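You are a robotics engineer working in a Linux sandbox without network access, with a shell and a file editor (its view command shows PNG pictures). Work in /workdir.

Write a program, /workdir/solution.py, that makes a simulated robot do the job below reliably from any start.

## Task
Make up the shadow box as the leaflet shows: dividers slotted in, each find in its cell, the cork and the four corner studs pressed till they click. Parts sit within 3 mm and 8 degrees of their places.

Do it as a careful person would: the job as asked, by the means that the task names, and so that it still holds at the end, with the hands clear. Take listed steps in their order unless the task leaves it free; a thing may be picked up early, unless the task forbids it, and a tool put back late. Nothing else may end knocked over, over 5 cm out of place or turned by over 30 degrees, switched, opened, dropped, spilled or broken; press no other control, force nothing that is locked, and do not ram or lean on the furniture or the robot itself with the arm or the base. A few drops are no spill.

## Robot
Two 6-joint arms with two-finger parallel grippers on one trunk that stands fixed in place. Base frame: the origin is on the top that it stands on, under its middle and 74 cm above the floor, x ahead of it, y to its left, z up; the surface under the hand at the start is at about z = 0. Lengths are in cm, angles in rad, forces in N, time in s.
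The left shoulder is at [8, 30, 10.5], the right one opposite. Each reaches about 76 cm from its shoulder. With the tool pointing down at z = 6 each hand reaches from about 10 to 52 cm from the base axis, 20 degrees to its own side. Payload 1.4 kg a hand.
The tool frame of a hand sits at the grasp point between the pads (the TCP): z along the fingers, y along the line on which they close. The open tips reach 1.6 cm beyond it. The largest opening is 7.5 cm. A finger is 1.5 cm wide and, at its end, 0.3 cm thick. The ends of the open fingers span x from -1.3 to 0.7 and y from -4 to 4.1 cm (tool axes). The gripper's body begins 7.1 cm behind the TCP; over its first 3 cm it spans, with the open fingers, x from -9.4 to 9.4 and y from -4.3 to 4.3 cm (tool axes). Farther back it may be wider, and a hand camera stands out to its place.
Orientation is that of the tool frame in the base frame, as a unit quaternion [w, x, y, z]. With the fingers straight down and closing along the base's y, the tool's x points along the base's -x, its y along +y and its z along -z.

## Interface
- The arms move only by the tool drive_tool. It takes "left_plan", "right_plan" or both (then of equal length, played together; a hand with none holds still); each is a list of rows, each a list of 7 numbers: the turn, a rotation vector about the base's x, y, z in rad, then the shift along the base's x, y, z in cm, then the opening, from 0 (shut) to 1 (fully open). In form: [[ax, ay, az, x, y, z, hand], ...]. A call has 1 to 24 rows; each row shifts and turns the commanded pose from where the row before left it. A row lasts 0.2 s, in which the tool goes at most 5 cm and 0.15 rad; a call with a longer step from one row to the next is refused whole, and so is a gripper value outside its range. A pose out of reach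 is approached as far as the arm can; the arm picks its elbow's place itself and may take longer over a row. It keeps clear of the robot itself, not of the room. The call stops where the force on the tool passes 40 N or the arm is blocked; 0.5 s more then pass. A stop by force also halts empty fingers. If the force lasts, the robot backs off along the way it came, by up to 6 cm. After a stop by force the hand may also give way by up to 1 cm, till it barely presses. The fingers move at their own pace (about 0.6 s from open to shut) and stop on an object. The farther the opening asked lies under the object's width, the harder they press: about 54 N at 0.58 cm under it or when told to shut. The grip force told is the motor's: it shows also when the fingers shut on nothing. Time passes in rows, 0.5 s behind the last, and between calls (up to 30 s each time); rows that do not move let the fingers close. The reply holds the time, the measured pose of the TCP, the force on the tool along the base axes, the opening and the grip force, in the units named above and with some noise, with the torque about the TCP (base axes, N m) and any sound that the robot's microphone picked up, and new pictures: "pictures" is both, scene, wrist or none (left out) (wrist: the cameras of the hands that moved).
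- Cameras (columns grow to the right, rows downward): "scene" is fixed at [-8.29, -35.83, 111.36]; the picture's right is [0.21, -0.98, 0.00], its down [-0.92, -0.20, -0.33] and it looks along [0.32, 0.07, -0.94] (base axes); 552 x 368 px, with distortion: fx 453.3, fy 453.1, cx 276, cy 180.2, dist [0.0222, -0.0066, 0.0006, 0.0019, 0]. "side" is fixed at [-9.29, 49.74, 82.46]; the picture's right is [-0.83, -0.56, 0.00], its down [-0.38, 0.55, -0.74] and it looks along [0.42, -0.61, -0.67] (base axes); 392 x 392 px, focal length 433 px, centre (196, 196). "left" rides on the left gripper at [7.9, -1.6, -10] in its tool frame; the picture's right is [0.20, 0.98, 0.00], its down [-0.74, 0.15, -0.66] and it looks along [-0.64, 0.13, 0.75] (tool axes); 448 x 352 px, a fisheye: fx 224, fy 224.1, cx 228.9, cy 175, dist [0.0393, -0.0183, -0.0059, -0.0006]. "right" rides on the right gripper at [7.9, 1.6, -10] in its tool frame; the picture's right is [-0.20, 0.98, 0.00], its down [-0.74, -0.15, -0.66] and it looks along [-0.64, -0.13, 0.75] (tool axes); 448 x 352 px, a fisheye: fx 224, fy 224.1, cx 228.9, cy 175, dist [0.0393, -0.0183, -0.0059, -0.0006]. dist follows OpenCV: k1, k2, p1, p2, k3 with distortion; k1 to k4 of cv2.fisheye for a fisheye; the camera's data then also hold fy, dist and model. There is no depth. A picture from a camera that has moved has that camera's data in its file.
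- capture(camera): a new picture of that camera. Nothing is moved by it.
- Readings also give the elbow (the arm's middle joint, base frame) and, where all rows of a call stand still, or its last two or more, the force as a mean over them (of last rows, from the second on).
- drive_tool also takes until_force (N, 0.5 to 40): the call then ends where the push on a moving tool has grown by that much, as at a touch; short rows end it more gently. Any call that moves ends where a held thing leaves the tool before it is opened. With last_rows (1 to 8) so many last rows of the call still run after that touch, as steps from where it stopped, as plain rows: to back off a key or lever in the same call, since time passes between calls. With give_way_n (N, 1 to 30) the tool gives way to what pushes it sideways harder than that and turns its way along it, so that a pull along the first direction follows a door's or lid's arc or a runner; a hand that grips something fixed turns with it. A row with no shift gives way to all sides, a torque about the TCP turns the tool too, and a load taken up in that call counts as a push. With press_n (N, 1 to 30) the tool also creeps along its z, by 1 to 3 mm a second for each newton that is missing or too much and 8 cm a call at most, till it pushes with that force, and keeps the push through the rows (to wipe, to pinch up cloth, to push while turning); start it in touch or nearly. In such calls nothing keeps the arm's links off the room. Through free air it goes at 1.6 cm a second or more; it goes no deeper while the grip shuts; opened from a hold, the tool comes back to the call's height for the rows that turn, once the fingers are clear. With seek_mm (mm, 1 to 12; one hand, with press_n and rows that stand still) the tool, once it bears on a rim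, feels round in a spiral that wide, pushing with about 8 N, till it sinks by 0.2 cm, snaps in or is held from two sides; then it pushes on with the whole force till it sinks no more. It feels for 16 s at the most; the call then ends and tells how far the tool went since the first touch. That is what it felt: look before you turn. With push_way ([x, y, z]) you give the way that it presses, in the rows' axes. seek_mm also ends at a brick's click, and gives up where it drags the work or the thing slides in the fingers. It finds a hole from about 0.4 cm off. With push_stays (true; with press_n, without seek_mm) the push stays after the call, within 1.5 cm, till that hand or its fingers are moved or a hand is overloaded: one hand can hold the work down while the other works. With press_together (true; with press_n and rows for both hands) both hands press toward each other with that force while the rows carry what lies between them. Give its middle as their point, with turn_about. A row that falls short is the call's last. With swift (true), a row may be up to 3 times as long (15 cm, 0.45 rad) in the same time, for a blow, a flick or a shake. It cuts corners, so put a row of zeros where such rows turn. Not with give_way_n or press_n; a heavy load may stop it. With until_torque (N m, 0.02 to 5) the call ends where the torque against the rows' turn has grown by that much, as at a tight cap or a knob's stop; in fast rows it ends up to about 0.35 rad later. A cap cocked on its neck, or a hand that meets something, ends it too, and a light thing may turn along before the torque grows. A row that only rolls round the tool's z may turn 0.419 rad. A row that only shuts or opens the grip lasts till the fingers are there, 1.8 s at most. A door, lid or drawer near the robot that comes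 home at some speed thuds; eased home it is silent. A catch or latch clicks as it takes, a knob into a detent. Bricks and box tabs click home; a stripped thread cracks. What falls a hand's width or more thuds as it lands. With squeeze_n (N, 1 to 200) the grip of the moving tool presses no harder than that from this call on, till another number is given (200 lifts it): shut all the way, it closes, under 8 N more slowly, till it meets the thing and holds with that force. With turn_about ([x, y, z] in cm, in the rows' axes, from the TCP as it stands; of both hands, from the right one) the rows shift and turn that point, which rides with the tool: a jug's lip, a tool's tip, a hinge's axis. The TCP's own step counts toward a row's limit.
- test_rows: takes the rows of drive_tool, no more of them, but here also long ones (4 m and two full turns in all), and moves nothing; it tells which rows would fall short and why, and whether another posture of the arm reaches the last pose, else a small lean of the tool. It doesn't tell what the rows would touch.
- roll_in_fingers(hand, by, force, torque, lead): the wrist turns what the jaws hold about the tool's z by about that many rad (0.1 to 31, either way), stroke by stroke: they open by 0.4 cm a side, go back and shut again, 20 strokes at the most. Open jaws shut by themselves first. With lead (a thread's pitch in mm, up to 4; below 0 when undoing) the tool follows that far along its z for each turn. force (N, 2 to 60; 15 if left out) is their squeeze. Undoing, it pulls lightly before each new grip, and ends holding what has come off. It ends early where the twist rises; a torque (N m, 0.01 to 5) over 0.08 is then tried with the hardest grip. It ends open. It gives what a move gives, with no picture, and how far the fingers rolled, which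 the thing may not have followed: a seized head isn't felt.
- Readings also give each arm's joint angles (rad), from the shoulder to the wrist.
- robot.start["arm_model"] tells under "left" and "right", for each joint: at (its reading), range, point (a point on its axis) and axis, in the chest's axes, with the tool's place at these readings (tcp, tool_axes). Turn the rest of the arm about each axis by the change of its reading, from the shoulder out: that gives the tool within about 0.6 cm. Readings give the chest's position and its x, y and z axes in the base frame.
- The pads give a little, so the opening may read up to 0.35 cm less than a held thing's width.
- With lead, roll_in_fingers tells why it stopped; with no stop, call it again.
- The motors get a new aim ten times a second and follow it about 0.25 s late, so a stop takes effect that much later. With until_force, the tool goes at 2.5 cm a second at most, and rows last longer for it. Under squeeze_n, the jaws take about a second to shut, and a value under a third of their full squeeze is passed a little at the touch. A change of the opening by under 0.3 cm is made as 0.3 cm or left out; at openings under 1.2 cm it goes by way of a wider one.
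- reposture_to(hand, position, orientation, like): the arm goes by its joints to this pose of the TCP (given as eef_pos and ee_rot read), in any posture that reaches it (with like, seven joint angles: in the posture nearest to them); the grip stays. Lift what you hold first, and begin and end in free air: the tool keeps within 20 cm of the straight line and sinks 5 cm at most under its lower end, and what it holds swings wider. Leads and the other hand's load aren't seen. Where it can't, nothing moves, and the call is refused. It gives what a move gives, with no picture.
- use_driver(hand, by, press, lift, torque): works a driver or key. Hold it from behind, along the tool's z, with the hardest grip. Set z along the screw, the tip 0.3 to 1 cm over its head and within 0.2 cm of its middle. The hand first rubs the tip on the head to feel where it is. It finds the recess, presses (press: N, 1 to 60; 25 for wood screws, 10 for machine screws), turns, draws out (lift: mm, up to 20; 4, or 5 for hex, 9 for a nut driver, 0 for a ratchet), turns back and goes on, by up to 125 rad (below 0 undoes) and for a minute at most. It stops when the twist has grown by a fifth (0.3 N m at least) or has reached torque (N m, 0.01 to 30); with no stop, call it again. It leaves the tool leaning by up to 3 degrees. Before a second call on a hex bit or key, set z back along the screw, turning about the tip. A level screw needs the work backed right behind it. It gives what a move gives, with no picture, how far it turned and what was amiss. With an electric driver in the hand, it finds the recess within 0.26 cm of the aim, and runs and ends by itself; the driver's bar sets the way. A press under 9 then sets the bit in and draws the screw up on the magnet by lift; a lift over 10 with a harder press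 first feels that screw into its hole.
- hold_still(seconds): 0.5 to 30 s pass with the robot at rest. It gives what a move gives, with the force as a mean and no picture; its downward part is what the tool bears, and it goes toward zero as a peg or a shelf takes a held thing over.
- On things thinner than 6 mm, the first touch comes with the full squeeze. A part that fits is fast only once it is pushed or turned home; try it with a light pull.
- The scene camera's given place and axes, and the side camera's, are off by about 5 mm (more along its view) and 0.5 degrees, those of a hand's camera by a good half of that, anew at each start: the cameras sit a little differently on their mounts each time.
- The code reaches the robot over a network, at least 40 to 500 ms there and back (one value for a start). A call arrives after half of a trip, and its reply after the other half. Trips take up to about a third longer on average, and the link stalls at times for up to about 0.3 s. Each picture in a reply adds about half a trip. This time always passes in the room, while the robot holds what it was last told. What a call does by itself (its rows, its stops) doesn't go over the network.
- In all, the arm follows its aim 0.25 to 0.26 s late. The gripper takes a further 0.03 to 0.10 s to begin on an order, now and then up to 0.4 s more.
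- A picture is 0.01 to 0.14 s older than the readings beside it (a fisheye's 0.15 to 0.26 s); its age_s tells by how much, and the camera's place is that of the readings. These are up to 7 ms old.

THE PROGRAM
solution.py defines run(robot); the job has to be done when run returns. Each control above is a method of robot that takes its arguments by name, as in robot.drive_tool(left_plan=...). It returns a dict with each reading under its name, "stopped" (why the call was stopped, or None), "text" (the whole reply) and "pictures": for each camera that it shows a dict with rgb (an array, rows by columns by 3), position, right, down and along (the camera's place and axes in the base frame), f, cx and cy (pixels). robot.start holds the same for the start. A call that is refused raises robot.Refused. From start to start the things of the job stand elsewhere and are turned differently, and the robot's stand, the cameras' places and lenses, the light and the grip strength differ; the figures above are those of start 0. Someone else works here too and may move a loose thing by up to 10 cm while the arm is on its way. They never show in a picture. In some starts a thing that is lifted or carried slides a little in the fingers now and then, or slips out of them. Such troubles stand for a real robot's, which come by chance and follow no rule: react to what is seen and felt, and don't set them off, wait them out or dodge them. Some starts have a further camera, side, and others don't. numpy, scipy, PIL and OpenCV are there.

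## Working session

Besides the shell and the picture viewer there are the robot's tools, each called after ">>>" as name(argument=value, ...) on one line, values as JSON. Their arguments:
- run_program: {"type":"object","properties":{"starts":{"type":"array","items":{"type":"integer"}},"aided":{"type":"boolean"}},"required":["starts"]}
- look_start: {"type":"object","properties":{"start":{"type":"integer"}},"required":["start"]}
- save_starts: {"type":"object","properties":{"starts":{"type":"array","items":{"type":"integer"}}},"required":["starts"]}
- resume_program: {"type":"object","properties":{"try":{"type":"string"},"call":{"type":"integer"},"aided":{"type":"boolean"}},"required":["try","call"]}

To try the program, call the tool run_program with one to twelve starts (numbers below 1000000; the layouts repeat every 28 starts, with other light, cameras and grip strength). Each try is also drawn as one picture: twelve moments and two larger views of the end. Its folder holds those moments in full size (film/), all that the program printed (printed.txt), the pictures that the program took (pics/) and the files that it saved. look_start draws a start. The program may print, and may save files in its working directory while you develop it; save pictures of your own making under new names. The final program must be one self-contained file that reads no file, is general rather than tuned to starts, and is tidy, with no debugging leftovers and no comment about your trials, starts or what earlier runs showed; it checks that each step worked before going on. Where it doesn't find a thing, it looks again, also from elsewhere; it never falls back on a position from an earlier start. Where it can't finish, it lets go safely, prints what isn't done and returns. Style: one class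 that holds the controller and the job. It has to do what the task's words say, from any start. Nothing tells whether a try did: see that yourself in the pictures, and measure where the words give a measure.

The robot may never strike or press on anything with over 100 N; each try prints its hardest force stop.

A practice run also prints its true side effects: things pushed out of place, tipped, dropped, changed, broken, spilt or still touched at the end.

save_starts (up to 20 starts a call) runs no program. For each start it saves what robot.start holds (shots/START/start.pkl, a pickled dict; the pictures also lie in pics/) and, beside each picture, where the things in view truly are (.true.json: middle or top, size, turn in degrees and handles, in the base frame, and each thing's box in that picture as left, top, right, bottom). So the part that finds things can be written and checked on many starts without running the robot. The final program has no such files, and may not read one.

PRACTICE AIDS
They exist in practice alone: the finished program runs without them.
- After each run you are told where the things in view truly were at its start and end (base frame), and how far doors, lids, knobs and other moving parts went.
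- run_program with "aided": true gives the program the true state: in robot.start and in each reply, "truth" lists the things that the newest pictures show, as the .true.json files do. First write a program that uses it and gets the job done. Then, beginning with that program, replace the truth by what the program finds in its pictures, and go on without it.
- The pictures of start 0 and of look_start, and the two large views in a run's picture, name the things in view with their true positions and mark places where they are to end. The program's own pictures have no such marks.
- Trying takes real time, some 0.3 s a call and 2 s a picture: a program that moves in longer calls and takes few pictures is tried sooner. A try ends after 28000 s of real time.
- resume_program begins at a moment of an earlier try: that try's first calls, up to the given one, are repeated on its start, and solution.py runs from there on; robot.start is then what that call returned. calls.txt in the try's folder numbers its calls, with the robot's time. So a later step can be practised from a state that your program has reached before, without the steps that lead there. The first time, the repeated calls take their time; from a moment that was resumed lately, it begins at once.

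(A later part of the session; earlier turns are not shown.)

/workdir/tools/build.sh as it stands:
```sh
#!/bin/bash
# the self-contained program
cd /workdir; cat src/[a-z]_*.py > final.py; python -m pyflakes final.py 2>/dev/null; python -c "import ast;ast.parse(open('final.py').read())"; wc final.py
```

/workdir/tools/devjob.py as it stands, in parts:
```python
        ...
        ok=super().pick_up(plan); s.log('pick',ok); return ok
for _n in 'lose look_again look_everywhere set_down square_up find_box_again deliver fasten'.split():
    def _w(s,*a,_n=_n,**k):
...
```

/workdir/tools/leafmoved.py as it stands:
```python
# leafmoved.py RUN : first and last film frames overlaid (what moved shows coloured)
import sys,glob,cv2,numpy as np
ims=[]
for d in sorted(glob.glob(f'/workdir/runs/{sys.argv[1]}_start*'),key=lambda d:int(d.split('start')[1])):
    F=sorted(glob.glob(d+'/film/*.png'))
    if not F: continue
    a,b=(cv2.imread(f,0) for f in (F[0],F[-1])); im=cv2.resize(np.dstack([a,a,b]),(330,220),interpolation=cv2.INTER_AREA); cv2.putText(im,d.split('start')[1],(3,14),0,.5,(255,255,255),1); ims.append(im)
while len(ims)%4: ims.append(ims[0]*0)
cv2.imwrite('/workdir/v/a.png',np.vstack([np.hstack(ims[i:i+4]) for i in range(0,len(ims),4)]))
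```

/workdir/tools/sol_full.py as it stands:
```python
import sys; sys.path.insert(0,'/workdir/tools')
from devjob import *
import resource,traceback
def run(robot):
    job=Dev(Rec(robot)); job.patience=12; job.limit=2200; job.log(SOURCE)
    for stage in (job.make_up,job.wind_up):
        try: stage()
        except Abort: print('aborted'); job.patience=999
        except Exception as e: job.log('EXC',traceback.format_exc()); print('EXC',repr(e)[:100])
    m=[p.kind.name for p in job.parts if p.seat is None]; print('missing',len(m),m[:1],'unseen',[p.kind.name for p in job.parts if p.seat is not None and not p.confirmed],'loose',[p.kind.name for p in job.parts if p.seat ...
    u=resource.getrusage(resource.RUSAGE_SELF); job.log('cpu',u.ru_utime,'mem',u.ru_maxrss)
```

```bash
cd /workdir && sed -i "s/'lose look_again look_everywhere set_down square_up find_box_again deliver fasten'/'lose look_again look_everywhere set_down square_up find_box_again deliver fasten anchor take_out'/" tools/devjob.py && cp tools/sol_full.py solution.py && tools/build.sh && cat tools/sum.py && cat tools/lib.py | head -20
```

```text
  2146  15130 117897 final.py
# sum.py RUN : one compact line per move from the logs
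import sys,re,glob
def moves(path):
    out=[];cur=None
    for l in open(path):
        m=re.match(r'#(\d+) t(\d+) (.*)',l.rstrip())
        if not m: continue
        n,t,s=int(m[1]),int(m[2]),m[3].strip()
        if s.startswith('PLAN') or s.startswith('FINAL'): cur=[n,s,[]]; out.append(cur)
        elif cur: cur[2].append(s)
        elif s.startswith(('STOCK','calibrate')): out.append([n,s,[]])
    return out
def brief(ev):
    o=[];taps=0
    for s in ev:
        if s.startswith('BLOCKED'): taps+=1
        if s.startswith('WIGGLE'): o.append('w')
        if s.startswith('UNSEEN') and 'unseen' not in o: o.append('unseen')
        if 'SLID' in s and 'slid' not in o: o.append('slid')
        if s.startswith('drive False'): o.append('X:'+s[12:75])
        if 'thud' in s: o.append('thud')
        if s.startswith(('pick False','insert False','LOSE','LOOK_','SET_DOWN','SQUARE_UP','FIND_BOX','deliver','close False','STOCK','set_down -> False','table None','MISPLACED','NOT DONE')): o.append(s.split(' miss')[0] if s.startswith('insert') else s[:60])
    if taps: o.append(f'taps{taps}')
    return o
if __name__=='__main__':
  for d in sorted(glob.glob(f'/workdir/runs/{sys.argv[1]}*')):
    if len(sys.argv)>2 and d.split('start')[1] not in sys.argv[2:]: continue
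    print('==',d[14:]); last=None;rep=0
    for n,s,ev in moves(d+'/log.txt'):
        b=brief(ev)
        if s.startswith('calibrate True') or s=='STOCK missing []' or (s=='FINAL' and b in([],['unseen'])): continue
        if b or not any(e.startswith('SEATED') for e in ev):
            key=(s.split(' lean')[0],tuple(b))
            if key==last: rep+=1; continue
            if rep: print(f'   (+{rep} more)')
            last=key;rep=0; print(f' #{n}',s.replace('PLAN ',''),'|','; '.join(b)[:230])
    if rep: print(f'   (+{rep} more)')
# dev loader: executes the source pieces in one namespace
import glob as _g, pickle, sys, time, json, os
import hashlib as _h
_src=''.join(open(_f).read() for _f in sorted(_g.glob('/workdir/src/[a-z]_*.py'))) if not os.environ.get('SRC') else open(os.environ['SRC']).read()
_f='/workdir/build/all_%s.py'%_h.md5(_src.encode()).hexdigest()[:6]
if not os.path.exists(_f): open(_f,'w').write(_src)
exec(compile(_src,_f,'exec'),globals()); SOURCE=_f
np.set_printoptions(precision=3,suppress=True,linewidth=170)
from mont import mont
def draw(view,solid,T,s=3,others=(),im=None,col=(255,255,0),r=8):
    if im is None: im=cv2.resize(np.clip(view.image,0,255).astype(np.uint8)[...,::-1],None,fx=s,fy=s,interpolation=cv2.INTER_CUBIC)
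    for u in seen_edges(view,solid,T,others)[1]: cv2.circle(im,tuple(int(v) for v in ((u+.5)*s-.5)*8),r,col,-1,cv2.LINE_AA,3)
    return im
def crop(im,uv,s,half):
    c=((np.asarray(uv)+.5)*s).astype(int); h=int(half*s); p=cv2.copyMakeBorder(im,h,h,h,h,cv2.BORDER_CONSTANT)
    c=np.clip(c,0,[im.shape[1],im.shape[0]]); return p[c[1]:c[1]+2*h,c[0]:c[0]+2*h][::-1,::-1].copy()
```

>>> run_program(starts=[143,152,160,167,148,150,151,153,154,155,156,157])

```text
start 143: the program ran to its end; ended at 906 s after 493 calls; force stops 0; side effects: none; picture: runs/031_start143/film.png
truly, at the start (base frame, cm): shadow box middle [27.6, 14.9, 2.1], turned -90.0 degrees; red spool middle [15.5, -5.3, 1.4], turned 179.0 degrees; teal spool middle [36.4, -21.3, 1.4], turned -14.0 degrees; tiny bottle middle [16.0, 9.9, 1.6], turned 37.0 degrees; large cog middle [27.7, -16.5, 0.4], turned -53.0 degrees; small cog middle [8.7, 4.5, 0.4], turned 60.0 degrees; large disc bead middle [31.5, -3.1, 0.4], turned -15.0 degrees; small disc bead middle [14.3, -13.4, 0.4], turned 54.0 degrees; domino middle [5.7, -7.2, 0.5], turned -176.0 degrees; resin mask middle [37.3, -9.8, 0.5], turned 54.0 degrees; thimble middle [50.2, -6.9, 1.1], turned 161.0 degrees; long divider middle [22.9, 43.4, 1.8], turned -86.0 degrees; short divider middle [26.0, 43.3, 1.8], turned -90.0 degrees; short divider middle [30.5, 43.3, 1.8], turned -90.0 degrees; short divider middle [35.0, 43.3, 1.8], turned -90.0 degrees; cork middle [19.3, -22.1, 0.7], turned 24.0 degrees
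truly, at the end (base frame, cm): shadow box middle [27.6, 14.9, 2.1], turned -90.0 degrees; red spool middle [30.7, 24.0, 2.0], turned -106.0 degrees; teal spool middle [24.4, 5.9, 2.0], turned 60.0 degrees; tiny bottle middle [30.7, 11.9, 2.2], turned 8.0 degrees; large cog middle [30.7, 5.9, 2.6], turned -41.0 degrees; small cog middle [30.8, 6.0, 3.4], turned 15.0 degrees; large disc bead middle [24.4, 23.9, 2.6], turned 79.0 degrees; small disc bead middle [24.5, 23.9, 3.4], turned -124.0 degrees; domino middle [24.5, 18.0, 2.7], turned -90.0 degrees; resin mask middle [30.7, 17.9, 2.9], turned -90.0 degrees; thimble middle [24.4, 11.9, 2.7], turned 176.0 degrees; long divider middle [27.6, 15.0, 1.9], turned 90.0 degrees; short divider middle [27.6, 9.0, 1.9], turned -180.0 degrees; short divider middle [27.6, 15.0, 1.9], turned -180.0 degrees; short divider middle [27.6, 21.0, 1.9], turned -180.0 degrees; cork middle [30.7, 11.9, 3.9], turned -50.0 degrees
missing 0 [] unseen [] loose []

start 152: the program ran to its end; ended at 1136 s after 583 calls; force stops 0; side effects: none; picture: runs/031_start152/film.png
truly, at the start (base frame, cm): shadow box middle [26.5, -14.8, 2.1], turned -2.0 degrees; red spool middle [20.5, -37.6, 1.4], turned 53.0 degrees; teal spool middle [35.3, -29.4, 1.4], turned -77.0 degrees; tiny bottle middle [32.1, -42.4, 1.6], turned -88.0 degrees; large cog middle [20.4, -48.8, 0.4], turned -17.0 degrees; small cog middle [30.1, -28.2, 0.4], turned -63.0 degrees; large disc bead middle [10.1, -48.0, 0.4], turned 93.0 degrees; small disc bead middle [45.0, -59.0, 0.4], turned 35.0 degrees; domino middle [27.3, -35.3, 0.5], turned -112.0 degrees; resin mask middle [46.7, -45.8, 0.5], turned 132.0 degrees; thimble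 middle [14.2, -39.8, 1.1], turned -107.0 degrees; long divider middle [21.5, 8.3, 1.8], turned -90.0 degrees; short divider middle [26.0, 8.3, 1.8], turned -90.0 degrees; short divider middle [30.5, 8.3, 1.8], turned -90.0 degrees; short divider middle [35.0, 8.3, 1.8], turned -90.0 degrees; cork middle [39.4, -43.7, 0.7], turned 118.0 degrees
truly, at the end (base frame, cm): shadow box middle [26.5, -14.8, 2.1], turned -2.0 degrees; red spool middle [17.6, -11.2, 2.0], turned -148.0 degrees; teal spool middle [35.4, -18.3, 2.0], turned -78.0 degrees; tiny bottle middle [29.7, -11.8, 2.2], turned -64.0 degrees; large cog middle [35.6, -12.0, 2.6], turned 73.0 degrees; small cog middle [35.6, -12.0, 3.4], turned -77.0 degrees; large disc bead middle [17.4, -17.5, 2.6], turned -92.0 degrees; small disc bead middle [17.4, -17.6, 3.4], turned 163.0 degrees; domino middle [23.4, -17.8, 2.7], turned -2.0 degrees; resin mask middle [23.7, -11.5, 2.9], turned -2.0 degrees; thimble middle [29.4, -18.1, 2.7], turned -112.0 degrees; long divider middle [26.5, -14.8, 1.9], turned 178.0 degrees; short divider middle [32.5, -15.0, 1.9], turned -92.0 degrees; short divider middle [20.5, -14.5, 1.9], turned -93.0 degrees; short divider middle [26.5, -14.8, 1.9], turned -92.0 degrees; cork middle [29.7, -11.8, 3.9], turned -142.0 degrees
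missing 0 [] unseen [] loose []

start 160: the program ran to its end; ended at 962 s after 534 calls; force stops 0; side effects: none; picture: runs/031_start160/film.png
truly, at the start (base frame, cm): shadow box middle [22.7, -13.4, 2.1], turned -90.0 degrees; red spool middle [12.9, -36.4, 1.4], turned 11.0 degrees; teal spool middle [41.2, -52.2, 1.4], turned 143.0 degrees; tiny bottle middle [37.2, -7.4, 1.6], turned -112.0 degrees; large cog middle [4.6, -17.1, 0.4], turned -90.0 degrees; small cog middle [34.5, -28.3, 0.4], turned 12.0 degrees; large disc bead middle [33.1, -39.1, 0.4], turned -67.0 degrees; small disc bead middle [40.6, -32.3, 0.4], turned -123.0 degrees; domino middle [0.7, -46.7, 0.5], turned 76.0 degrees; resin mask middle [21.1, -33.0, 0.5], turned -41.0 degrees; thimble middle [44.7, -46.5, 1.1], turned -39.0 degrees; long divider middle [16.5, 13.3, 1.8], turned -90.0 degrees; short divider middle [21.0, 13.3, 1.8], turned -90.0 degrees; short divider middle [25.5, 13.3, 1.8], turned -90.0 degrees; short divider middle [30.0, 13.3, 1.8], turned -90.0 degrees; cork middle [36.4, -32.6, 0.7], turned -121.0 degrees
truly, at the end (base frame, cm): shadow box middle [22.7, -13.4, 2.1], turned -90.0 degrees; red spool middle [25.9, -4.5, 2.0], turned 71.0 degrees; teal spool middle [19.5, -22.4, 2.0], turned -96.0 degrees; tiny bottle middle [25.9, -16.5, 2.2], turned -67.0 degrees; large cog middle [25.9, -22.5, 2.6], turned -168.0 degrees; small cog middle [25.9, -22.5, 3.4], turned 50.0 degrees; large disc bead middle [19.6, -4.4, 2.6], turned 39.0 degrees; small disc bead middle [19.6, -4.5, 3.4], turned -64.0 degrees; domino middle [19.6, -10.4, 2.7], turned -90.0 degrees; resin mask middle [25.9, -10.5, 2.9], turned -91.0 degrees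; thimble middle [19.6, -16.5, 2.7], turned -71.0 degrees; long divider middle [22.7, -13.4, 1.9], turned -90.0 degrees; short divider middle [22.8, -7.4, 1.9], turned 0.0 degrees; short divider middle [22.6, -19.5, 1.9], turned 180.0 degrees; short divider middle [22.7, -13.5, 1.9], turned 180.0 degrees; cork middle [25.9, -16.5, 3.9], turned -77.0 degrees
missing 0 [] unseen [] loose []

start 167: the program ran to its end; ended at 999 s after 483 calls; force stops 0; side effects: none; picture: runs/031_start167/film.png
truly, at the start (base frame, cm): shadow box middle [26.0, -26.3, 2.1], turned -56.0 degrees; red spool middle [67.6, -31.7, 1.4], turned -66.0 degrees; teal spool middle [48.7, -27.6, 1.4], turned -65.0 degrees; tiny bottle middle [49.5, -10.4, 1.6], turned 75.0 degrees; large cog middle [68.4, -38.3, 0.4], turned 117.0 degrees; small cog middle [62.5, -25.6, 0.4], turned -141.0 degrees; large disc bead middle [47.1, -33.6, 0.4], turned 56.0 degrees; small disc bead middle [45.1, -13.2, 0.4], turned 163.0 degrees; domino middle [35.0, -14.4, 0.5], turned -169.0 degrees; resin mask middle [39.6, -48.3, 0.5], turned -16.0 degrees; thimble middle [63.9, -42.1, 1.1], turned 135.0 degrees; long divider middle [10.4, 0.8, 1.8], turned -48.0 degrees; short divider middle [12.5, 3.0, 1.8], turned -45.0 degrees; short divider middle [15.7, 6.2, 1.8], turned -45.0 degrees; short divider middle [18.9, 9.4, 1.8], turned -45.0 degrees; cork middle [41.2, -37.8, 0.7], turned -13.0 degrees
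truly, at the end (base frame, cm): shadow box middle [28.4, -27.8, 2.1], turned -54.0 degrees; red spool middle [25.6, -18.6, 2.0], turned -20.0 degrees; teal spool middle [31.1, -36.9, 2.0], turned -78.0 degrees; tiny bottle middle [32.6, -28.4, 2.2], turned 79.0 degrees; large cog middle [36.3, -33.2, 2.6], turned 150.0 degrees; small cog middle [36.2, -33.2, 3.4], turned -130.0 degrees; large disc bead middle [20.5, -22.4, 2.6], turned 135.0 degrees; small disc bead middle [20.5, -22.4, 3.4], turned -177.0 degrees; domino middle [24.0, -27.3, 2.7], turned 126.0 degrees; resin mask middle [29.1, -23.6, 2.9], turned -54.0 degrees; thimble middle [27.5, -32.1, 2.7], turned 93.0 degrees; long divider middle [28.4, -27.8, 1.9], turned 126.0 degrees; short divider middle [31.9, -32.6, 1.9], turned -144.0 degrees; short divider middle [28.4, -27.8, 1.9], turned -144.0 degrees; short divider middle [24.9, -23.0, 1.9], turned -144.0 degrees; corner stud middle [26.4, -13.9, 3.7], turned -9.0 degrees
missing 0 [] unseen [] loose []

start 148: the program ran to its end; ended at 1043 s after 563 calls; force stops 0; side effects: none; picture: runs/031_start148/film.png
truly, at the start (base frame, cm): shadow box middle [28.0, -10.0, 2.1], turned -90.0 degrees; red spool middle [42.1, -48.3, 1.4], turned 97.0 degrees; teal spool middle [39.2, -10.8, 1.4], turned 77.0 degrees; tiny bottle middle [13.0, -22.7, 1.6], turned 124.0 degrees; large cog middle [26.7, -27.4, 0.4], turned -25.0 degrees; small cog middle [17.7, -58.5, 0.4], turned 118.0 degrees; large disc bead middle [20.2, -28.9, 0.4], turned -174.0 degrees; small disc bead middle [25.2, -44.4, 0.4], turned 15.0 degrees; domino middle [14.3, -7.0, 0.5], turned 23.0 degrees; resin mask middle [35.5, -28.0, 0.5],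 turned -41.0 degrees; thimble middle [38.6, 2.4, 1.1], turned -109.0 degrees; long divider middle [21.5, 18.3, 1.8], turned -90.0 degrees; short divider middle [26.0, 18.3, 1.8], turned -90.0 degrees; short divider middle [30.5, 18.3, 1.8], turned -90.0 degrees; short divider middle [35.0, 18.3, 1.8], turned -90.0 degrees; cork middle [31.5, -36.4, 0.7], turned -133.0 degrees
truly, at the end (base frame, cm): shadow box middle [28.0, -10.0, 2.1], turned -90.0 degrees; red spool middle [31.2, -1.1, 2.0], turned 153.0 degrees; teal spool middle [24.8, -19.0, 2.0], turned 41.0 degrees; tiny bottle middle [31.1, -13.0, 2.2], turned 122.0 degrees; large cog middle [31.0, -19.1, 2.6], turned 36.0 degrees; small cog middle [31.0, -19.0, 3.4], turned -130.0 degrees; large disc bead middle [24.9, -1.0, 2.6], turned -41.0 degrees; small disc bead middle [24.9, -1.0, 3.4], turned 116.0 degrees; domino middle [24.8, -6.9, 2.7], turned -90.0 degrees; resin mask middle [31.1, -7.0, 2.9], turned -91.0 degrees; thimble middle [24.7, -12.9, 2.7], turned -68.0 degrees; long divider middle [27.9, -9.9, 1.9], turned -90.0 degrees; short divider middle [28.0, -16.0, 1.9], turned 180.0 degrees; short divider middle [28.0, -4.0, 1.9], turned 0.0 degrees; short divider middle [27.9, -10.0, 1.9], turned 0.0 degrees; cork middle [31.1, -13.1, 3.9], turned -103.0 degrees
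missing 0 [] unseen [] loose []

start 150: the program ran to its end; ended at 959 s after 513 calls; force stops 0; side effects: none; picture: runs/031_start150/film.png
truly, at the start (base frame, cm): shadow box middle [27.8, -1.0, 2.1], turned -88.0 degrees; red spool middle [25.5, -18.8, 1.4], turned 42.0 degrees; teal spool middle [11.5, -38.2, 1.4], turned 143.0 degrees; tiny bottle middle [23.4, -24.5, 1.6], turned 38.0 degrees; large cog middle [12.5, -15.6, 0.4], turned -145.0 degrees; small cog middle [27.7, -35.0, 0.4], turned -80.0 degrees; large disc bead middle [39.3, -31.0, 0.4], turned -16.0 degrees; small disc bead middle [44.3, -24.7, 0.4], turned -90.0 degrees; domino middle [35.4, -42.6, 0.5], turned 144.0 degrees; resin mask middle [16.1, -27.8, 0.5], turned -1.0 degrees; thimble middle [31.5, -23.6, 1.1], turned 122.0 degrees; long divider middle [21.5, 28.3, 1.8], turned -90.0 degrees; short divider middle [26.0, 28.3, 1.8], turned -90.0 degrees; short divider middle [30.5, 28.3, 1.8], turned -90.0 degrees; short divider middle [35.0, 28.3, 1.8], turned -90.0 degrees; cork middle [48.1, -27.6, 0.7], turned 90.0 degrees
truly, at the end (base frame, cm): shadow box middle [27.8, -0.9, 2.1], turned -88.0 degrees; red spool middle [30.5, 8.1, 2.0], turned 73.0 degrees; teal spool middle [25.0, -10.1, 2.0], turned 146.0 degrees; tiny bottle middle [31.0, -3.8, 2.2], turned 116.0 degrees; large cog middle [31.3, -9.8, 2.6], turned -114.0 degrees; small cog middle [31.3, -9.8, 3.4], turned -16.0 degrees; large disc bead middle [24.2, 7.9, 2.6], turned 32.0 degrees; small disc bead middle [24.2, 7.9, 3.4], turned 62.0 degrees; domino middle [24.5, 1.9, 2.7], turned 92.0 degrees; resin mask middle [30.8, 2.1, 2.9], turned -88.0 degrees; thimble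 middle [24.8, -4.2, 2.7], turned 110.0 degrees; long divider middle [27.8, -0.9, 1.9], turned -88.0 degrees; short divider middle [27.5, 5.1, 1.9], turned 2.0 degrees; short divider middle [27.8, -0.9, 1.9], turned 2.0 degrees; short divider middle [28.0, -6.9, 1.9], turned 2.0 degrees; cork middle [31.0, -3.8, 3.9], turned -147.0 degrees
missing 0 [] unseen [] loose []

start 151: the program ran to its end; ended at 818 s after 489 calls; force stops 0; side effects: none; picture: runs/031_start151/film.png
truly, at the start (base frame, cm): shadow box middle [27.0, -0.9, 2.1], turned -94.0 degrees; red spool middle [29.3, -45.9, 1.4], turned -128.0 degrees; teal spool middle [16.1, -21.4, 1.4], turned 142.0 degrees; tiny bottle middle [40.6, -30.3, 1.6], turned 152.0 degrees; large cog middle [24.5, -29.1, 0.4], turned -19.0 degrees; small cog middle [13.4, -7.4, 0.4], turned -55.0 degrees; large disc bead middle [45.2, 2.1, 0.4], turned -117.0 degrees; small disc bead middle [18.9, -44.5, 0.4], turned 126.0 degrees; domino middle [5.4, -7.1, 0.5], turned 117.0 degrees; resin mask middle [31.9, -37.1, 0.5], turned -49.0 degrees; thimble middle [16.5, -36.9, 1.1], turned -19.0 degrees; long divider middle [21.5, 28.3, 1.8], turned -90.0 degrees; short divider middle [26.0, 28.3, 1.8], turned -90.0 degrees; short divider middle [30.5, 28.3, 1.8], turned -90.0 degrees; short divider middle [35.0, 28.3, 1.8], turned -90.0 degrees; corner stud middle [11.8, 3.5, 0.5], turned 165.0 degrees
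truly, at the end (base frame, cm): shadow box middle [27.0, -0.9, 2.1], turned -94.0 degrees; red spool middle [30.8, 7.7, 2.0], turned -52.0 degrees; teal spool middle [23.2, -9.7, 2.0], turned 152.0 degrees; tiny bottle middle [30.0, -4.2, 2.2], turned -125.0 degrees; large cog middle [29.4, -10.2, 2.6], turned 58.0 degrees; small cog middle [29.5, -10.2, 3.4], turned -98.0 degrees; large disc bead middle [24.6, 8.2, 2.6], turned -62.0 degrees; small disc bead middle [24.6, 8.2, 3.4], turned -59.0 degrees; domino middle [24.1, 2.3, 2.7], turned 86.0 degrees; resin mask middle [30.4, 1.8, 2.9], turned -95.0 degrees; thimble middle [23.7, -3.7, 2.7], turned 157.0 degrees; long divider middle [27.0, -0.9, 1.9], turned -94.0 degrees; short divider middle [27.5, 5.1, 1.9], turned -4.0 degrees; short divider middle [27.1, -0.9, 1.9], turned -4.0 degrees; short divider middle [26.6, -6.9, 1.9], turned -4.0 degrees; cork middle [30.0, -4.2, 3.9], turned 110.0 degrees
missing 0 [] unseen [] loose []

start 153: the program ran to its end; ended at 862 s after 489 calls; force stops 0; side effects: none; picture: runs/031_start153/film.png
truly, at the start (base frame, cm): shadow box middle [26.8, -8.5, 2.1], turned -90.0 degrees; red spool middle [15.1, -24.3, 1.4], turned -34.0 degrees; teal spool middle [35.8, -50.3, 1.4], turned 167.0 degrees; tiny bottle middle [36.7, -33.7, 1.6], turned 13.0 degrees; large cog middle [41.2, -27.2, 0.4], turned 75.0 degrees; small cog middle [42.4, -51.2, 0.4], turned 133.0 degrees; large disc bead middle [14.2, -16.1, 0.4], turned -49.0 degrees; small disc bead middle [31.5, -26.2, 0.4], turned 64.0 degrees; domino middle [38.9, -0.4, 0.5], turned 132.0 degrees; resin mask middle [31.7, -40.5, 0.5], turned 27.0 degrees; thimble middle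 [42.4, -33.4, 1.1], turned -137.0 degrees; long divider middle [21.5, 18.3, 1.8], turned -90.0 degrees; short divider middle [26.0, 18.3, 1.8], turned -90.0 degrees; short divider middle [30.5, 18.3, 1.8], turned -90.0 degrees; short divider middle [35.0, 18.3, 1.8], turned -90.0 degrees; cork middle [23.9, -45.7, 0.7], turned 130.0 degrees
truly, at the end (base frame, cm): shadow box middle [26.8, -8.4, 2.1], turned -90.0 degrees; red spool middle [29.9, 0.5, 2.0], turned 147.0 degrees; teal spool middle [23.6, -17.5, 2.0], turned -163.0 degrees; tiny bottle middle [30.0, -11.5, 2.2], turned 103.0 degrees; large cog middle [29.9, -17.5, 2.6], turned 112.0 degrees; small cog middle [29.9, -17.5, 3.4], turned 124.0 degrees; large disc bead middle [23.6, 0.6, 2.6], turned -64.0 degrees; small disc bead middle [23.7, 0.6, 3.4], turned 118.0 degrees; domino middle [23.7, -5.5, 2.7], turned 90.0 degrees; resin mask middle [29.9, -5.5, 2.9], turned -91.0 degrees; thimble middle [23.6, -11.5, 2.7], turned -138.0 degrees; long divider middle [26.8, -8.4, 1.9], turned -90.0 degrees; short divider middle [26.8, -2.4, 1.9], turned 0.0 degrees; short divider middle [26.8, -8.4, 1.9], turned 0.0 degrees; short divider middle [26.8, -14.4, 1.9], turned 180.0 degrees; cork middle [30.0, -11.5, 3.9], turned -141.0 degrees
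missing 0 [] unseen [] loose []

start 154: the program ran to its end; ended at 1183 s after 612 calls; force stops 0; side effects: none; picture: runs/031_start154/film.png
truly, at the start (base frame, cm): shadow box middle [29.6, -9.7, 2.1], turned -95.0 degrees; red spool middle [40.3, -47.5, 1.4], turned -173.0 degrees; teal spool middle [11.0, -41.1, 1.4], turned -116.0 degrees; tiny bottle middle [35.6, -42.0, 1.6], turned -34.0 degrees; large cog middle [29.1, -44.1, 0.4], turned -140.0 degrees; small cog middle [16.9, -19.8, 0.4], turned -88.0 degrees; large disc bead middle [40.9, -41.2, 0.4], turned -88.0 degrees; small disc bead middle [40.1, -28.2, 0.4], turned 114.0 degrees; domino middle [9.1, -5.2, 0.5], turned -49.0 degrees; resin mask middle [7.8, -16.3, 0.5], turned 67.0 degrees; thimble middle [29.9, -50.3, 1.1], turned -51.0 degrees; long divider middle [23.3, 18.3, 1.8], turned -88.0 degrees; short divider middle [26.0, 18.3, 1.8], turned -90.0 degrees; short divider middle [30.5, 18.3, 1.8], turned -90.0 degrees; short divider middle [35.0, 18.3, 1.8], turned -90.0 degrees; cork middle [15.4, -41.2, 0.7], turned -152.0 degrees
truly, at the end (base frame, cm): shadow box middle [29.6, -9.7, 2.1], turned -95.0 degrees; red spool middle [33.5, -1.1, 2.0], turned -149.0 degrees; teal spool middle [25.7, -18.4, 2.0], turned -111.0 degrees; tiny bottle middle [32.4, -13.0, 2.2], turned 78.0 degrees; large cog middle [31.9, -19.0, 2.6], turned -48.0 degrees; small cog middle [32.0, -18.9, 3.4], turned -99.0 degrees; large disc bead middle [27.3, -0.5, 2.6], turned 10.0 degrees; small disc bead middle [27.2, -0.5, 3.4], turned 124.0 degrees; domino middle [26.7, -6.5, 2.7], turned -95.0 degrees; resin mask middle [33.0, -7.1, 2.9], turned -95.0 degrees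; thimble middle [26.1, -12.5, 2.7], turned -10.0 degrees; long divider middle [29.6, -9.7, 1.9], turned -95.0 degrees; short divider middle [30.1, -3.8, 1.9], turned -5.0 degrees; short divider middle [29.0, -15.7, 1.9], turned 175.0 degrees; short divider middle [29.6, -9.8, 1.9], turned -5.0 degrees; cork middle [32.4, -13.0, 3.9], turned -23.0 degrees
missing 0 [] unseen [] loose []

start 155: the program ran to its end; ended at 885 s after 491 calls; force stops 0; side effects: none; picture: runs/031_start155/film.png
truly, at the start (base frame, cm): shadow box middle [30.5, 20.6, 2.1], turned -81.0 degrees; red spool middle [14.7, 3.6, 1.4], turned -27.0 degrees; teal spool middle [8.2, 4.2, 1.4], turned 140.0 degrees; tiny bottle middle [43.6, 14.5, 1.6], turned -103.0 degrees; large cog middle [22.1, -12.7, 0.4], turned 149.0 degrees; small cog middle [42.3, 1.2, 0.4], turned -119.0 degrees; large disc bead middle [12.9, -7.5, 0.4], turned -167.0 degrees; small disc bead middle [34.8, -19.3, 0.4], turned -15.0 degrees; domino middle [19.9, -20.4, 0.5], turned 19.0 degrees; resin mask middle [34.2, -3.0, 0.5], turned 138.0 degrees; thimble middle [17.4, 12.5, 1.1], turned -62.0 degrees; long divider middle [21.5, 48.3, 1.8], turned -90.0 degrees; short divider middle [26.0, 48.3, 1.8], turned -90.0 degrees; short divider middle [30.5, 48.3, 1.8], turned -90.0 degrees; short divider middle [35.0, 48.3, 1.8], turned -90.0 degrees; cork middle [3.8, -14.5, 0.7], turned 96.0 degrees
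truly, at the end (base frame, cm): shadow box middle [30.5, 20.6, 2.1], turned -81.0 degrees; red spool middle [32.3, 30.0, 2.0], turned 43.0 degrees; teal spool middle [28.8, 11.2, 2.0], turned 166.0 degrees; tiny bottle middle [34.1, 18.1, 2.2], turned -121.0 degrees; large cog middle [35.0, 12.2, 2.6], turned 174.0 degrees; small cog middle [35.0, 12.2, 3.4], turned -120.0 degrees; large disc bead middle [26.0, 29.0, 2.6], turned -79.0 degrees; small disc bead middle [26.1, 29.0, 3.4], turned 85.0 degrees; domino middle [27.0, 23.1, 2.7], turned 98.0 degrees; resin mask middle [33.1, 24.0, 2.9], turned -81.0 degrees; thimble middle [27.8, 17.2, 2.7], turned 9.0 degrees; long divider middle [30.5, 20.6, 1.9], turned 99.0 degrees; short divider middle [31.4, 14.7, 1.9], turned -171.0 degrees; short divider middle [30.5, 20.6, 1.9], turned -171.0 degrees; short divider middle [29.6, 26.5, 1.9], turned -171.0 degrees; cork middle [34.1, 18.1, 3.9], turned -25.0 degrees
missing 0 [] unseen [] loose []

start 156: the program ran to its end; ended at 946 s after 496 calls; force stops 0; side effects: none; picture: runs/031_start156/film.png
truly, at the start (base frame, cm): shadow box middle [27.4, -3.5, 2.1], turned -86.0 degrees; red spool middle [20.1, -35.6, 1.4], turned 170.0 degrees; teal spool middle [33.1, -50.1, 1.4], turned -118.0 degrees; tiny bottle middle [41.1, -39.9, 1.6], turned 134.0 degrees; large cog middle [30.1, -36.0, 0.4], turned -31.0 degrees; small cog middle [36.2, -27.9, 0.4], turned -10.0 degrees; large disc bead middle [31.2, -29.3, 0.4], turned 50.0 degrees; small disc bead middle [33.2, -42.6, 0.4], turned -150.0 degrees; domino middle [10.3, -2.1, 0.5], turned 43.0 degrees; resin mask middle [40.0, -19.6, 0.5], turned -35.0 degrees; thimble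 middle [43.5, -6.6, 1.1], turned -117.0 degrees; long divider middle [21.5, 28.3, 1.8], turned -90.0 degrees; short divider middle [26.0, 28.3, 1.8], turned -90.0 degrees; short divider middle [30.5, 28.3, 1.8], turned -90.0 degrees; short divider middle [35.0, 28.3, 1.8], turned -90.0 degrees; cork middle [40.2, -12.0, 0.7], turned -134.0 degrees
truly, at the end (base frame, cm): shadow box middle [27.4, -3.5, 2.1], turned -86.0 degrees; red spool middle [29.9, 5.7, 2.0], turned -154.0 degrees; teal spool middle [24.9, -12.7, 2.0], turned -83.0 degrees; tiny bottle middle [30.8, -6.3, 2.2], turned -116.0 degrees; large cog middle [31.2, -12.3, 2.6], turned 41.0 degrees; small cog middle [31.2, -12.3, 3.4], turned 20.0 degrees; large disc bead middle [23.5, 5.3, 2.6], turned 145.0 degrees; small disc bead middle [23.6, 5.2, 3.4], turned -70.0 degrees; domino middle [24.0, -0.7, 2.7], turned 94.0 degrees; resin mask middle [30.4, -0.3, 2.9], turned -86.0 degrees; thimble middle [24.5, -6.8, 2.7], turned -21.0 degrees; long divider middle [27.4, -3.5, 1.9], turned -86.0 degrees; short divider middle [27.0, 2.5, 1.9], turned 4.0 degrees; short divider middle [27.4, -3.5, 1.9], turned 4.0 degrees; short divider middle [27.8, -9.4, 1.9], turned -176.0 degrees; cork middle [30.8, -6.3, 3.9], turned -159.0 degrees
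missing 0 [] unseen [] loose []

start 157: the program ran to its end; ended at 1162 s after 561 calls; force stops 0; side effects: none; picture: runs/031_start157/film.png
truly, at the start (base frame, cm): shadow box middle [30.7, -2.4, 2.1], turned -97.0 degrees; red spool middle [29.5, -38.9, 1.4], turned -84.0 degrees; teal spool middle [18.8, 3.7, 1.4], turned -37.0 degrees; tiny bottle middle [26.0, 14.4, 1.6], turned -35.0 degrees; large cog middle [14.5, -42.3, 0.4], turned -114.0 degrees; small cog middle [44.0, 15.3, 0.4], turned 66.0 degrees; large disc bead middle [42.3, -43.5, 0.4], turned -175.0 degrees; small disc bead middle [43.5, -11.6, 0.4], turned 125.0 degrees; domino middle [25.1, -23.4, 0.5], turned -29.0 degrees; resin mask middle [36.7, -24.1, 0.5], turned -146.0 degrees; thimble middle [13.7, -23.9, 1.1], turned -17.0 degrees; long divider middle [21.5, 28.3, 1.8], turned -90.0 degrees; short divider middle [26.0, 28.3, 1.8], turned -90.0 degrees; short divider middle [30.5, 28.3, 1.8], turned -90.0 degrees; short divider middle [35.0, 28.3, 1.8], turned -90.0 degrees; cork middle [21.7, -30.5, 0.7], turned -63.0 degrees
truly, at the end (base frame, cm): shadow box middle [30.8, -2.3, 2.1], turned -97.0 degrees; red spool middle [35.0, 6.2, 2.0], turned -19.0 degrees; teal spool middle [26.5, -10.9, 2.0], turned -121.0 degrees; tiny bottle middle [33.6, -5.7, 2.2], turned -45.0 degrees; large cog middle [32.8, -11.7, 2.6], turned -73.0 degrees; small cog middle [32.8, -11.6, 3.4], turned -3.0 degrees; large disc bead middle [28.7, 6.9, 2.6], turned -125.0 degrees; small disc bead middle [28.8, 6.9, 3.4], turned 69.0 degrees; domino middle [28.0, 1.0, 2.7], turned -97.0 degrees; resin mask middle [34.2, 0.2, 2.9], turned -97.0 degrees; thimble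 middle [27.3, -5.0, 2.7], turned 172.0 degrees; long divider middle [30.8, -2.3, 1.9], turned -97.0 degrees; short divider middle [31.5, 3.6, 1.9], turned -7.0 degrees; short divider middle [30.8, -2.3, 1.9], turned -7.0 degrees; short divider middle [30.0, -8.3, 1.9], turned -7.0 degrees; cork middle [33.6, -5.7, 3.9], turned 17.0 degrees
missing 0 [] unseen [] loose []
```

```bash
cd /workdir && cp -r src src_031 && python tools/leafmoved.py 031; python tools/sum.py 031 | cut -c1-210; grep -c ANCHOR runs/031*/log.txt | cut -c10-
```

```text
== 031_start143
 #267 small bead left lean 0  cost 1.5 w2.1/4.1 lead 0 gap 1.5 from [15 -14] to [25 24] | unseen
 #357 mask right lean 0  cost 3.1 w3.1/5.1 lead 0 gap 18.1 from [38 -9] to [15 6] relay | SET_DOWN
 #460 corner stud left lean 10  cost 1.8 w1.2/3.2 lead 0 gap 14.7 from [41 49] to [35 3] | unseen
== 031_start148
 #103 short divider right lean 20 hold -2.2 cost 1.6 w0.4/2.4 lead 0 gap 10.1 from [26 18] to [27 -16] | w; w; w; w; taps3
 #489 corner stud left lean 0  cost 6.0 w1.2/3.2 lead 0 gap 19.0 from [49 24] to [-11 -6] relay | close False 0.0 43.6; pick False
 #500 corner stud left lean 0  cost 6.0 w1.2/3.2 lead 0 gap 19.0 from [49 24] to [-11 -6] relay | LOOK_AGAIN; pick False
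 #502 corner stud left lean 0  cost 3.1 w1.2/3.2 lead 0 gap 11.2 from [43 27] to [17 -4] relay | SET_DOWN
== 031_start150
 #49 long divider left lean 0 hold 1.5 cost 1.5 w0.4/2.4 lead 0 gap 5.0 from [22 28] to [28 -1] | w
 #101 short divider left lean 0 hold 1.5 cost 1.3 w0.4/2.4 lead 0 gap 13.7 from [31 28] to [28 -1] | w
 #173 teal spool right lean 10  cost 4.8 w2.4/3.7 lead 0 gap 0.5 from [12 -38] to [25 -10] | X:None ["right hand out of reach, approached as far as the arm ca; X:None ["right hand out of reach, approached as fa
 #344 domino right lean 0  cost 1.6 w2.2/4.2 lead 0 gap 16.9 from [35 -43] to [25 2] | w
 #365 mask right lean 20  cost 8.5 w3.1/4.4 lead 3 gap 0.4 from [16 -28] to [15 -6] relay | SET_DOWN
== 031_start151
 #51 long divider left lean 0 hold 1.5 cost 1.4 w0.4/2.4 lead 0 gap 5.2 from [22 28] to [27 -1] | w
 #101 short divider left lean 0 hold 1.5 cost 1.2 w0.4/2.4 lead 0 gap 13.8 from [31 28] to [27 -1] | w
 #198 red spool right lean 10  cost 1.3 w2.4/4.3 lead 0 gap 8.8 from [28 -47] to [31 7] | slid
== 031_start152
 #70 short divider right lean 0 hold -2.3 cost 1.2 w0.4/2.4 lead 0 gap 12.3 from [26 7] to [32 -16] | LOOK_AGAIN; pick False
 #72 short divider right lean 10 hold -2.2 cost 1.2 w0.4/2.4 lead 0 gap 14.1 from [27 7] to [32 -16] | w; w; taps2
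 #111 short divider left lean 10 hold -2.2 cost 1.6 w0.4/2.4 lead 0 gap 7.4 from [22 15] to [20 -15] | LOOK_AGAIN; pick False
 #116 None | LOOK_EVERYWHERE; STOCK missing []
 #139 short divider left lean 10 hold -2.2 cost 1.6 w0.4/2.4 lead 0 gap 15.5 from [31 7] to [20 -15] | w
 #169 short divider right lean 10 hold -2.2 cost 1.8 w0.4/2.4 lead 0 gap 15.1 from [35 7] to [26 -16] | w; taps1
 #369 thimble right lean 0  cost 1.0 w1.8/3.8 lead 0 gap 1.8 from [12 -40] to [29 -19] | LOOK_AGAIN; pick False
 #397 domino right lean 0  cost 1.2 w2.2/4.2 lead 0 gap 4.9 from [26 -36] to [23 -18] | LOOK_AGAIN; pick False
 #399 domino right lean 20  cost 2.1 w2.2/4.2 lead 0 gap 3.0 from [20 -36] to [23 -18] | w
 #442 corner stud right lean 10  cost 1.6 w1.2/3.2 lead 0 gap 1.7 from [8 -9] to [15 -8] | taps1
 #531 corner stud left lean 20  cost 4.4 w1.2/3.2 lead 0 gap 17.0 from [52 9] to [27 -4] relay | SET_DOWN
== 031_start153
 #99 short divider left lean 10 hold 1.6 cost 1.4 w0.4/2.4 lead 0 gap 14.6 from [30 19] to [27 -9] | w
 #269 small bead right lean 0  cost 0.8 w2.1/4.1 lead 0 gap 7.8 from [32 -27] to [24 0] | unseen
 #347 mask right lean 20  cost 7.9 w3.1/5.1 lead 0 gap 14.6 from [32 -41] to [-11 -6] relay | SET_DOWN
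== 031_start154
 #50 long divider right lean 10 hold -4.2 cost 1.4 w0.4/2.4 lead 0 gap 7.9 from [23 18] to [28 -10] | w
 #73 short divider left lean 10 hold 1.6 cost 1.2 w0.4/2.4 lead 0 gap 8.5 from [26 18] to [29 -4] | w
 #125 short divider left lean 10 hold 1.6 cost 1.9 w0.4/2.4 lead 0 gap 16.5 from [35 18] to [28 -10] | w; taps1
 #293 small cog right lean 0  cost 0.9 w2.2/4.2 lead 0 gap 1.7 from [15 -20] to [30 -20] | unseen
 #364 mask right lean 0  cost 5.9 w3.1/4.4 lead 0 gap 0.7 from [6 -16] to [32 -8] | X:None ["right hand out of reach, approached as far as the arm ca; X:None ["right hand out of reach, approached as far as the 
 #373 mask right lean 10  cost 5.4 w4.5/5.8 lead 0 gap 1.4 from [6 -16] to [37 -30] relay | SET_DOWN
 #463 corner stud right lean 20  cost 6.0 w1.2/2.5 lead 0 gap 0.5 from [5 17] to [20 -22] | 
 #477 corner stud left lean 20  cost 6.4 w1.2/3.2 lead 0 gap 19.1 from [56 24] to [20 -22] | deliver -> False; SET_DOWN
 #521 corner stud left lean 20  cost 7.2 w1.2/2.5 lead 3 gap 0.9 from [5 17] to [11 0] relay | SET_DOWN
 #561 FINAL | unseen; MISPLACED small cog [30.17 -19.47 2.89]
== 031_start155
 #47 long divider left lean 0 hold 1.5 cost 1.1 w0.4/2.4 lead 0 gap 11.9 from [20 49] to [31 22] | w
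 #141 bottle left lean 20  cost 1.5 w2.0/4.0 lead 0 gap 17.2 from [44 16] to [34 20] | unseen
 #200 cork left lean 10  cost 1.6 w1.6/3.6 lead 0 gap 1.7 from [6 -15] to [34 20] | LOOK_AGAIN; pick False
 #279 small bead left lean 30  cost 2.7 w2.1/4.1 lead 0 gap 17.8 from [36 -18] to [26 30] | slid
 #340 domino left lean 20  cost 2.2 w2.2/4.2 lead 0 gap 3.7 from [22 -20] to [27 24] | slid; w; w; w
== 031_start156
 #118 short divider left lean 0 hold 1.5 cost 1.6 w0.4/2.4 lead 0 gap 16.3 from [34 29] to [27 -9] | w; w; taps1
 #428 corner stud left lean 20  cost 1.8 w1.2/3.2 lead 0 gap 13.3 from [36 15] to [21 -16] | taps1
== 031_start157
 #52 long divider left lean 10 hold 1.6 cost 1.6 w0.4/2.4 lead 0 gap 5.1 from [23 28] to [31 -4] | w; w; taps2
 #95 short divider left lean 0 hold 1.5 cost 1.5 w0.4/2.4 lead 0 gap 9.6 from [27 27] to [32 2] | w; w; taps1
 #129 short divider left lean 10 hold 1.6 cost 1.4 w0.4/2.4 lead 0 gap 13.7 from [32 27] to [31 -4] | w
 #222 red spool right lean 10  cost 1.3 w2.4/4.3 lead 0 gap 5.8 from [28 -40] to [35 5] | slid
 #324 small cog left lean 20  cost 1.5 w2.2/4.2 lead 0 gap 16.7 from [45 13] to [32 -13] | unseen
 #415 corner stud left lean 10  cost 1.6 w1.2/3.2 lead 0 gap 4.6 from [27 18] to [39 7] | close False 0.0 41.3; pick False
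 #450 corner stud left lean 10  cost 1.7 w1.2/3.2 lead 0 gap 8.7 from [27 18] to [26 10] | LOOK_AGAIN; pick False
 #496 corner stud left lean 0  cost 6.5 w1.2/3.2 lead 0 gap 17.9 from [47 25] to [-11 -6] relay | SET_DOWN
   (+1 more)
== 031_start160
 #73 short divider left lean 0 hold 1.5 cost 1.3 w0.4/2.4 lead 0 gap 7.7 from [21 13] to [23 -8] | w
 #198 red spool right lean 10  cost 9.6 w2.4/3.7 lead 0 gap 0.1 from [12 -37] to [26 -5] | 
 #215 red spool right lean 30  cost 11.3 w2.4/3.7 lead 3 gap 0.1 from [12 -37] to [5 -60] relay | SET_DOWN
 #296 large cog right lean 20  cost 5.6 w3.4/4.2 lead 0 gap 0.9 from [4 -17] to [25 -23] | 
 #447 corner stud left lean 10  cost 1.6 w1.2/3.2 lead 0 gap 15.2 from [39 7] to [29 -2] | LOOK_AGAIN; pick False
 #451 corner stud left lean 10  cost 1.6 w1.2/3.2 lead 0 gap 13.8 from [35 10] to [29 -2] | pick False
== 031_start167
 #88 short divider right lean 0 hold 1.5 cost 0.9 w0.4/2.4 lead 0 gap 4.5 from [16 6] to [28 -28] | slid
   (+1 more)
 #128 bottle right lean 10  cost 1.3 w2.0/4.0 lead 0 gap 12.0 from [49 -12] to [32 -29] | slid
 #165 red spool right lean 45  cost 5.5 w2.4/4.3 lead 0 gap 18.7 from [67 -34] to [26 -19] | slid
 #184 cork right lean 0  cost 0.8 w1.6/3.6 lead 0 gap 12.1 from [40 -39] to [32 -29] | unseen
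 #246 small bead right lean 0  cost 1.3 w2.1/4.1 lead 0 gap 18.3 from [45 -14] to [20 -23] | slid; insert False; deliver -> False; SET_DOWN; taps1
 #434 corner stud left lean 30  cost 6.1 w1.2/3.2 lead 3 gap 1.6 from [14 29] to [21 -2] relay | SET_DOWN
start143/log.txt:0
start148/log.txt:0
start150/log.txt:1
start151/log.txt:0
start152/log.txt:1
start153/log.txt:0
start154/log.txt:1
start155/log.txt:0
start156/log.txt:0
start157/log.txt:0
start160/log.txt:0
start167/log.txt:0
```

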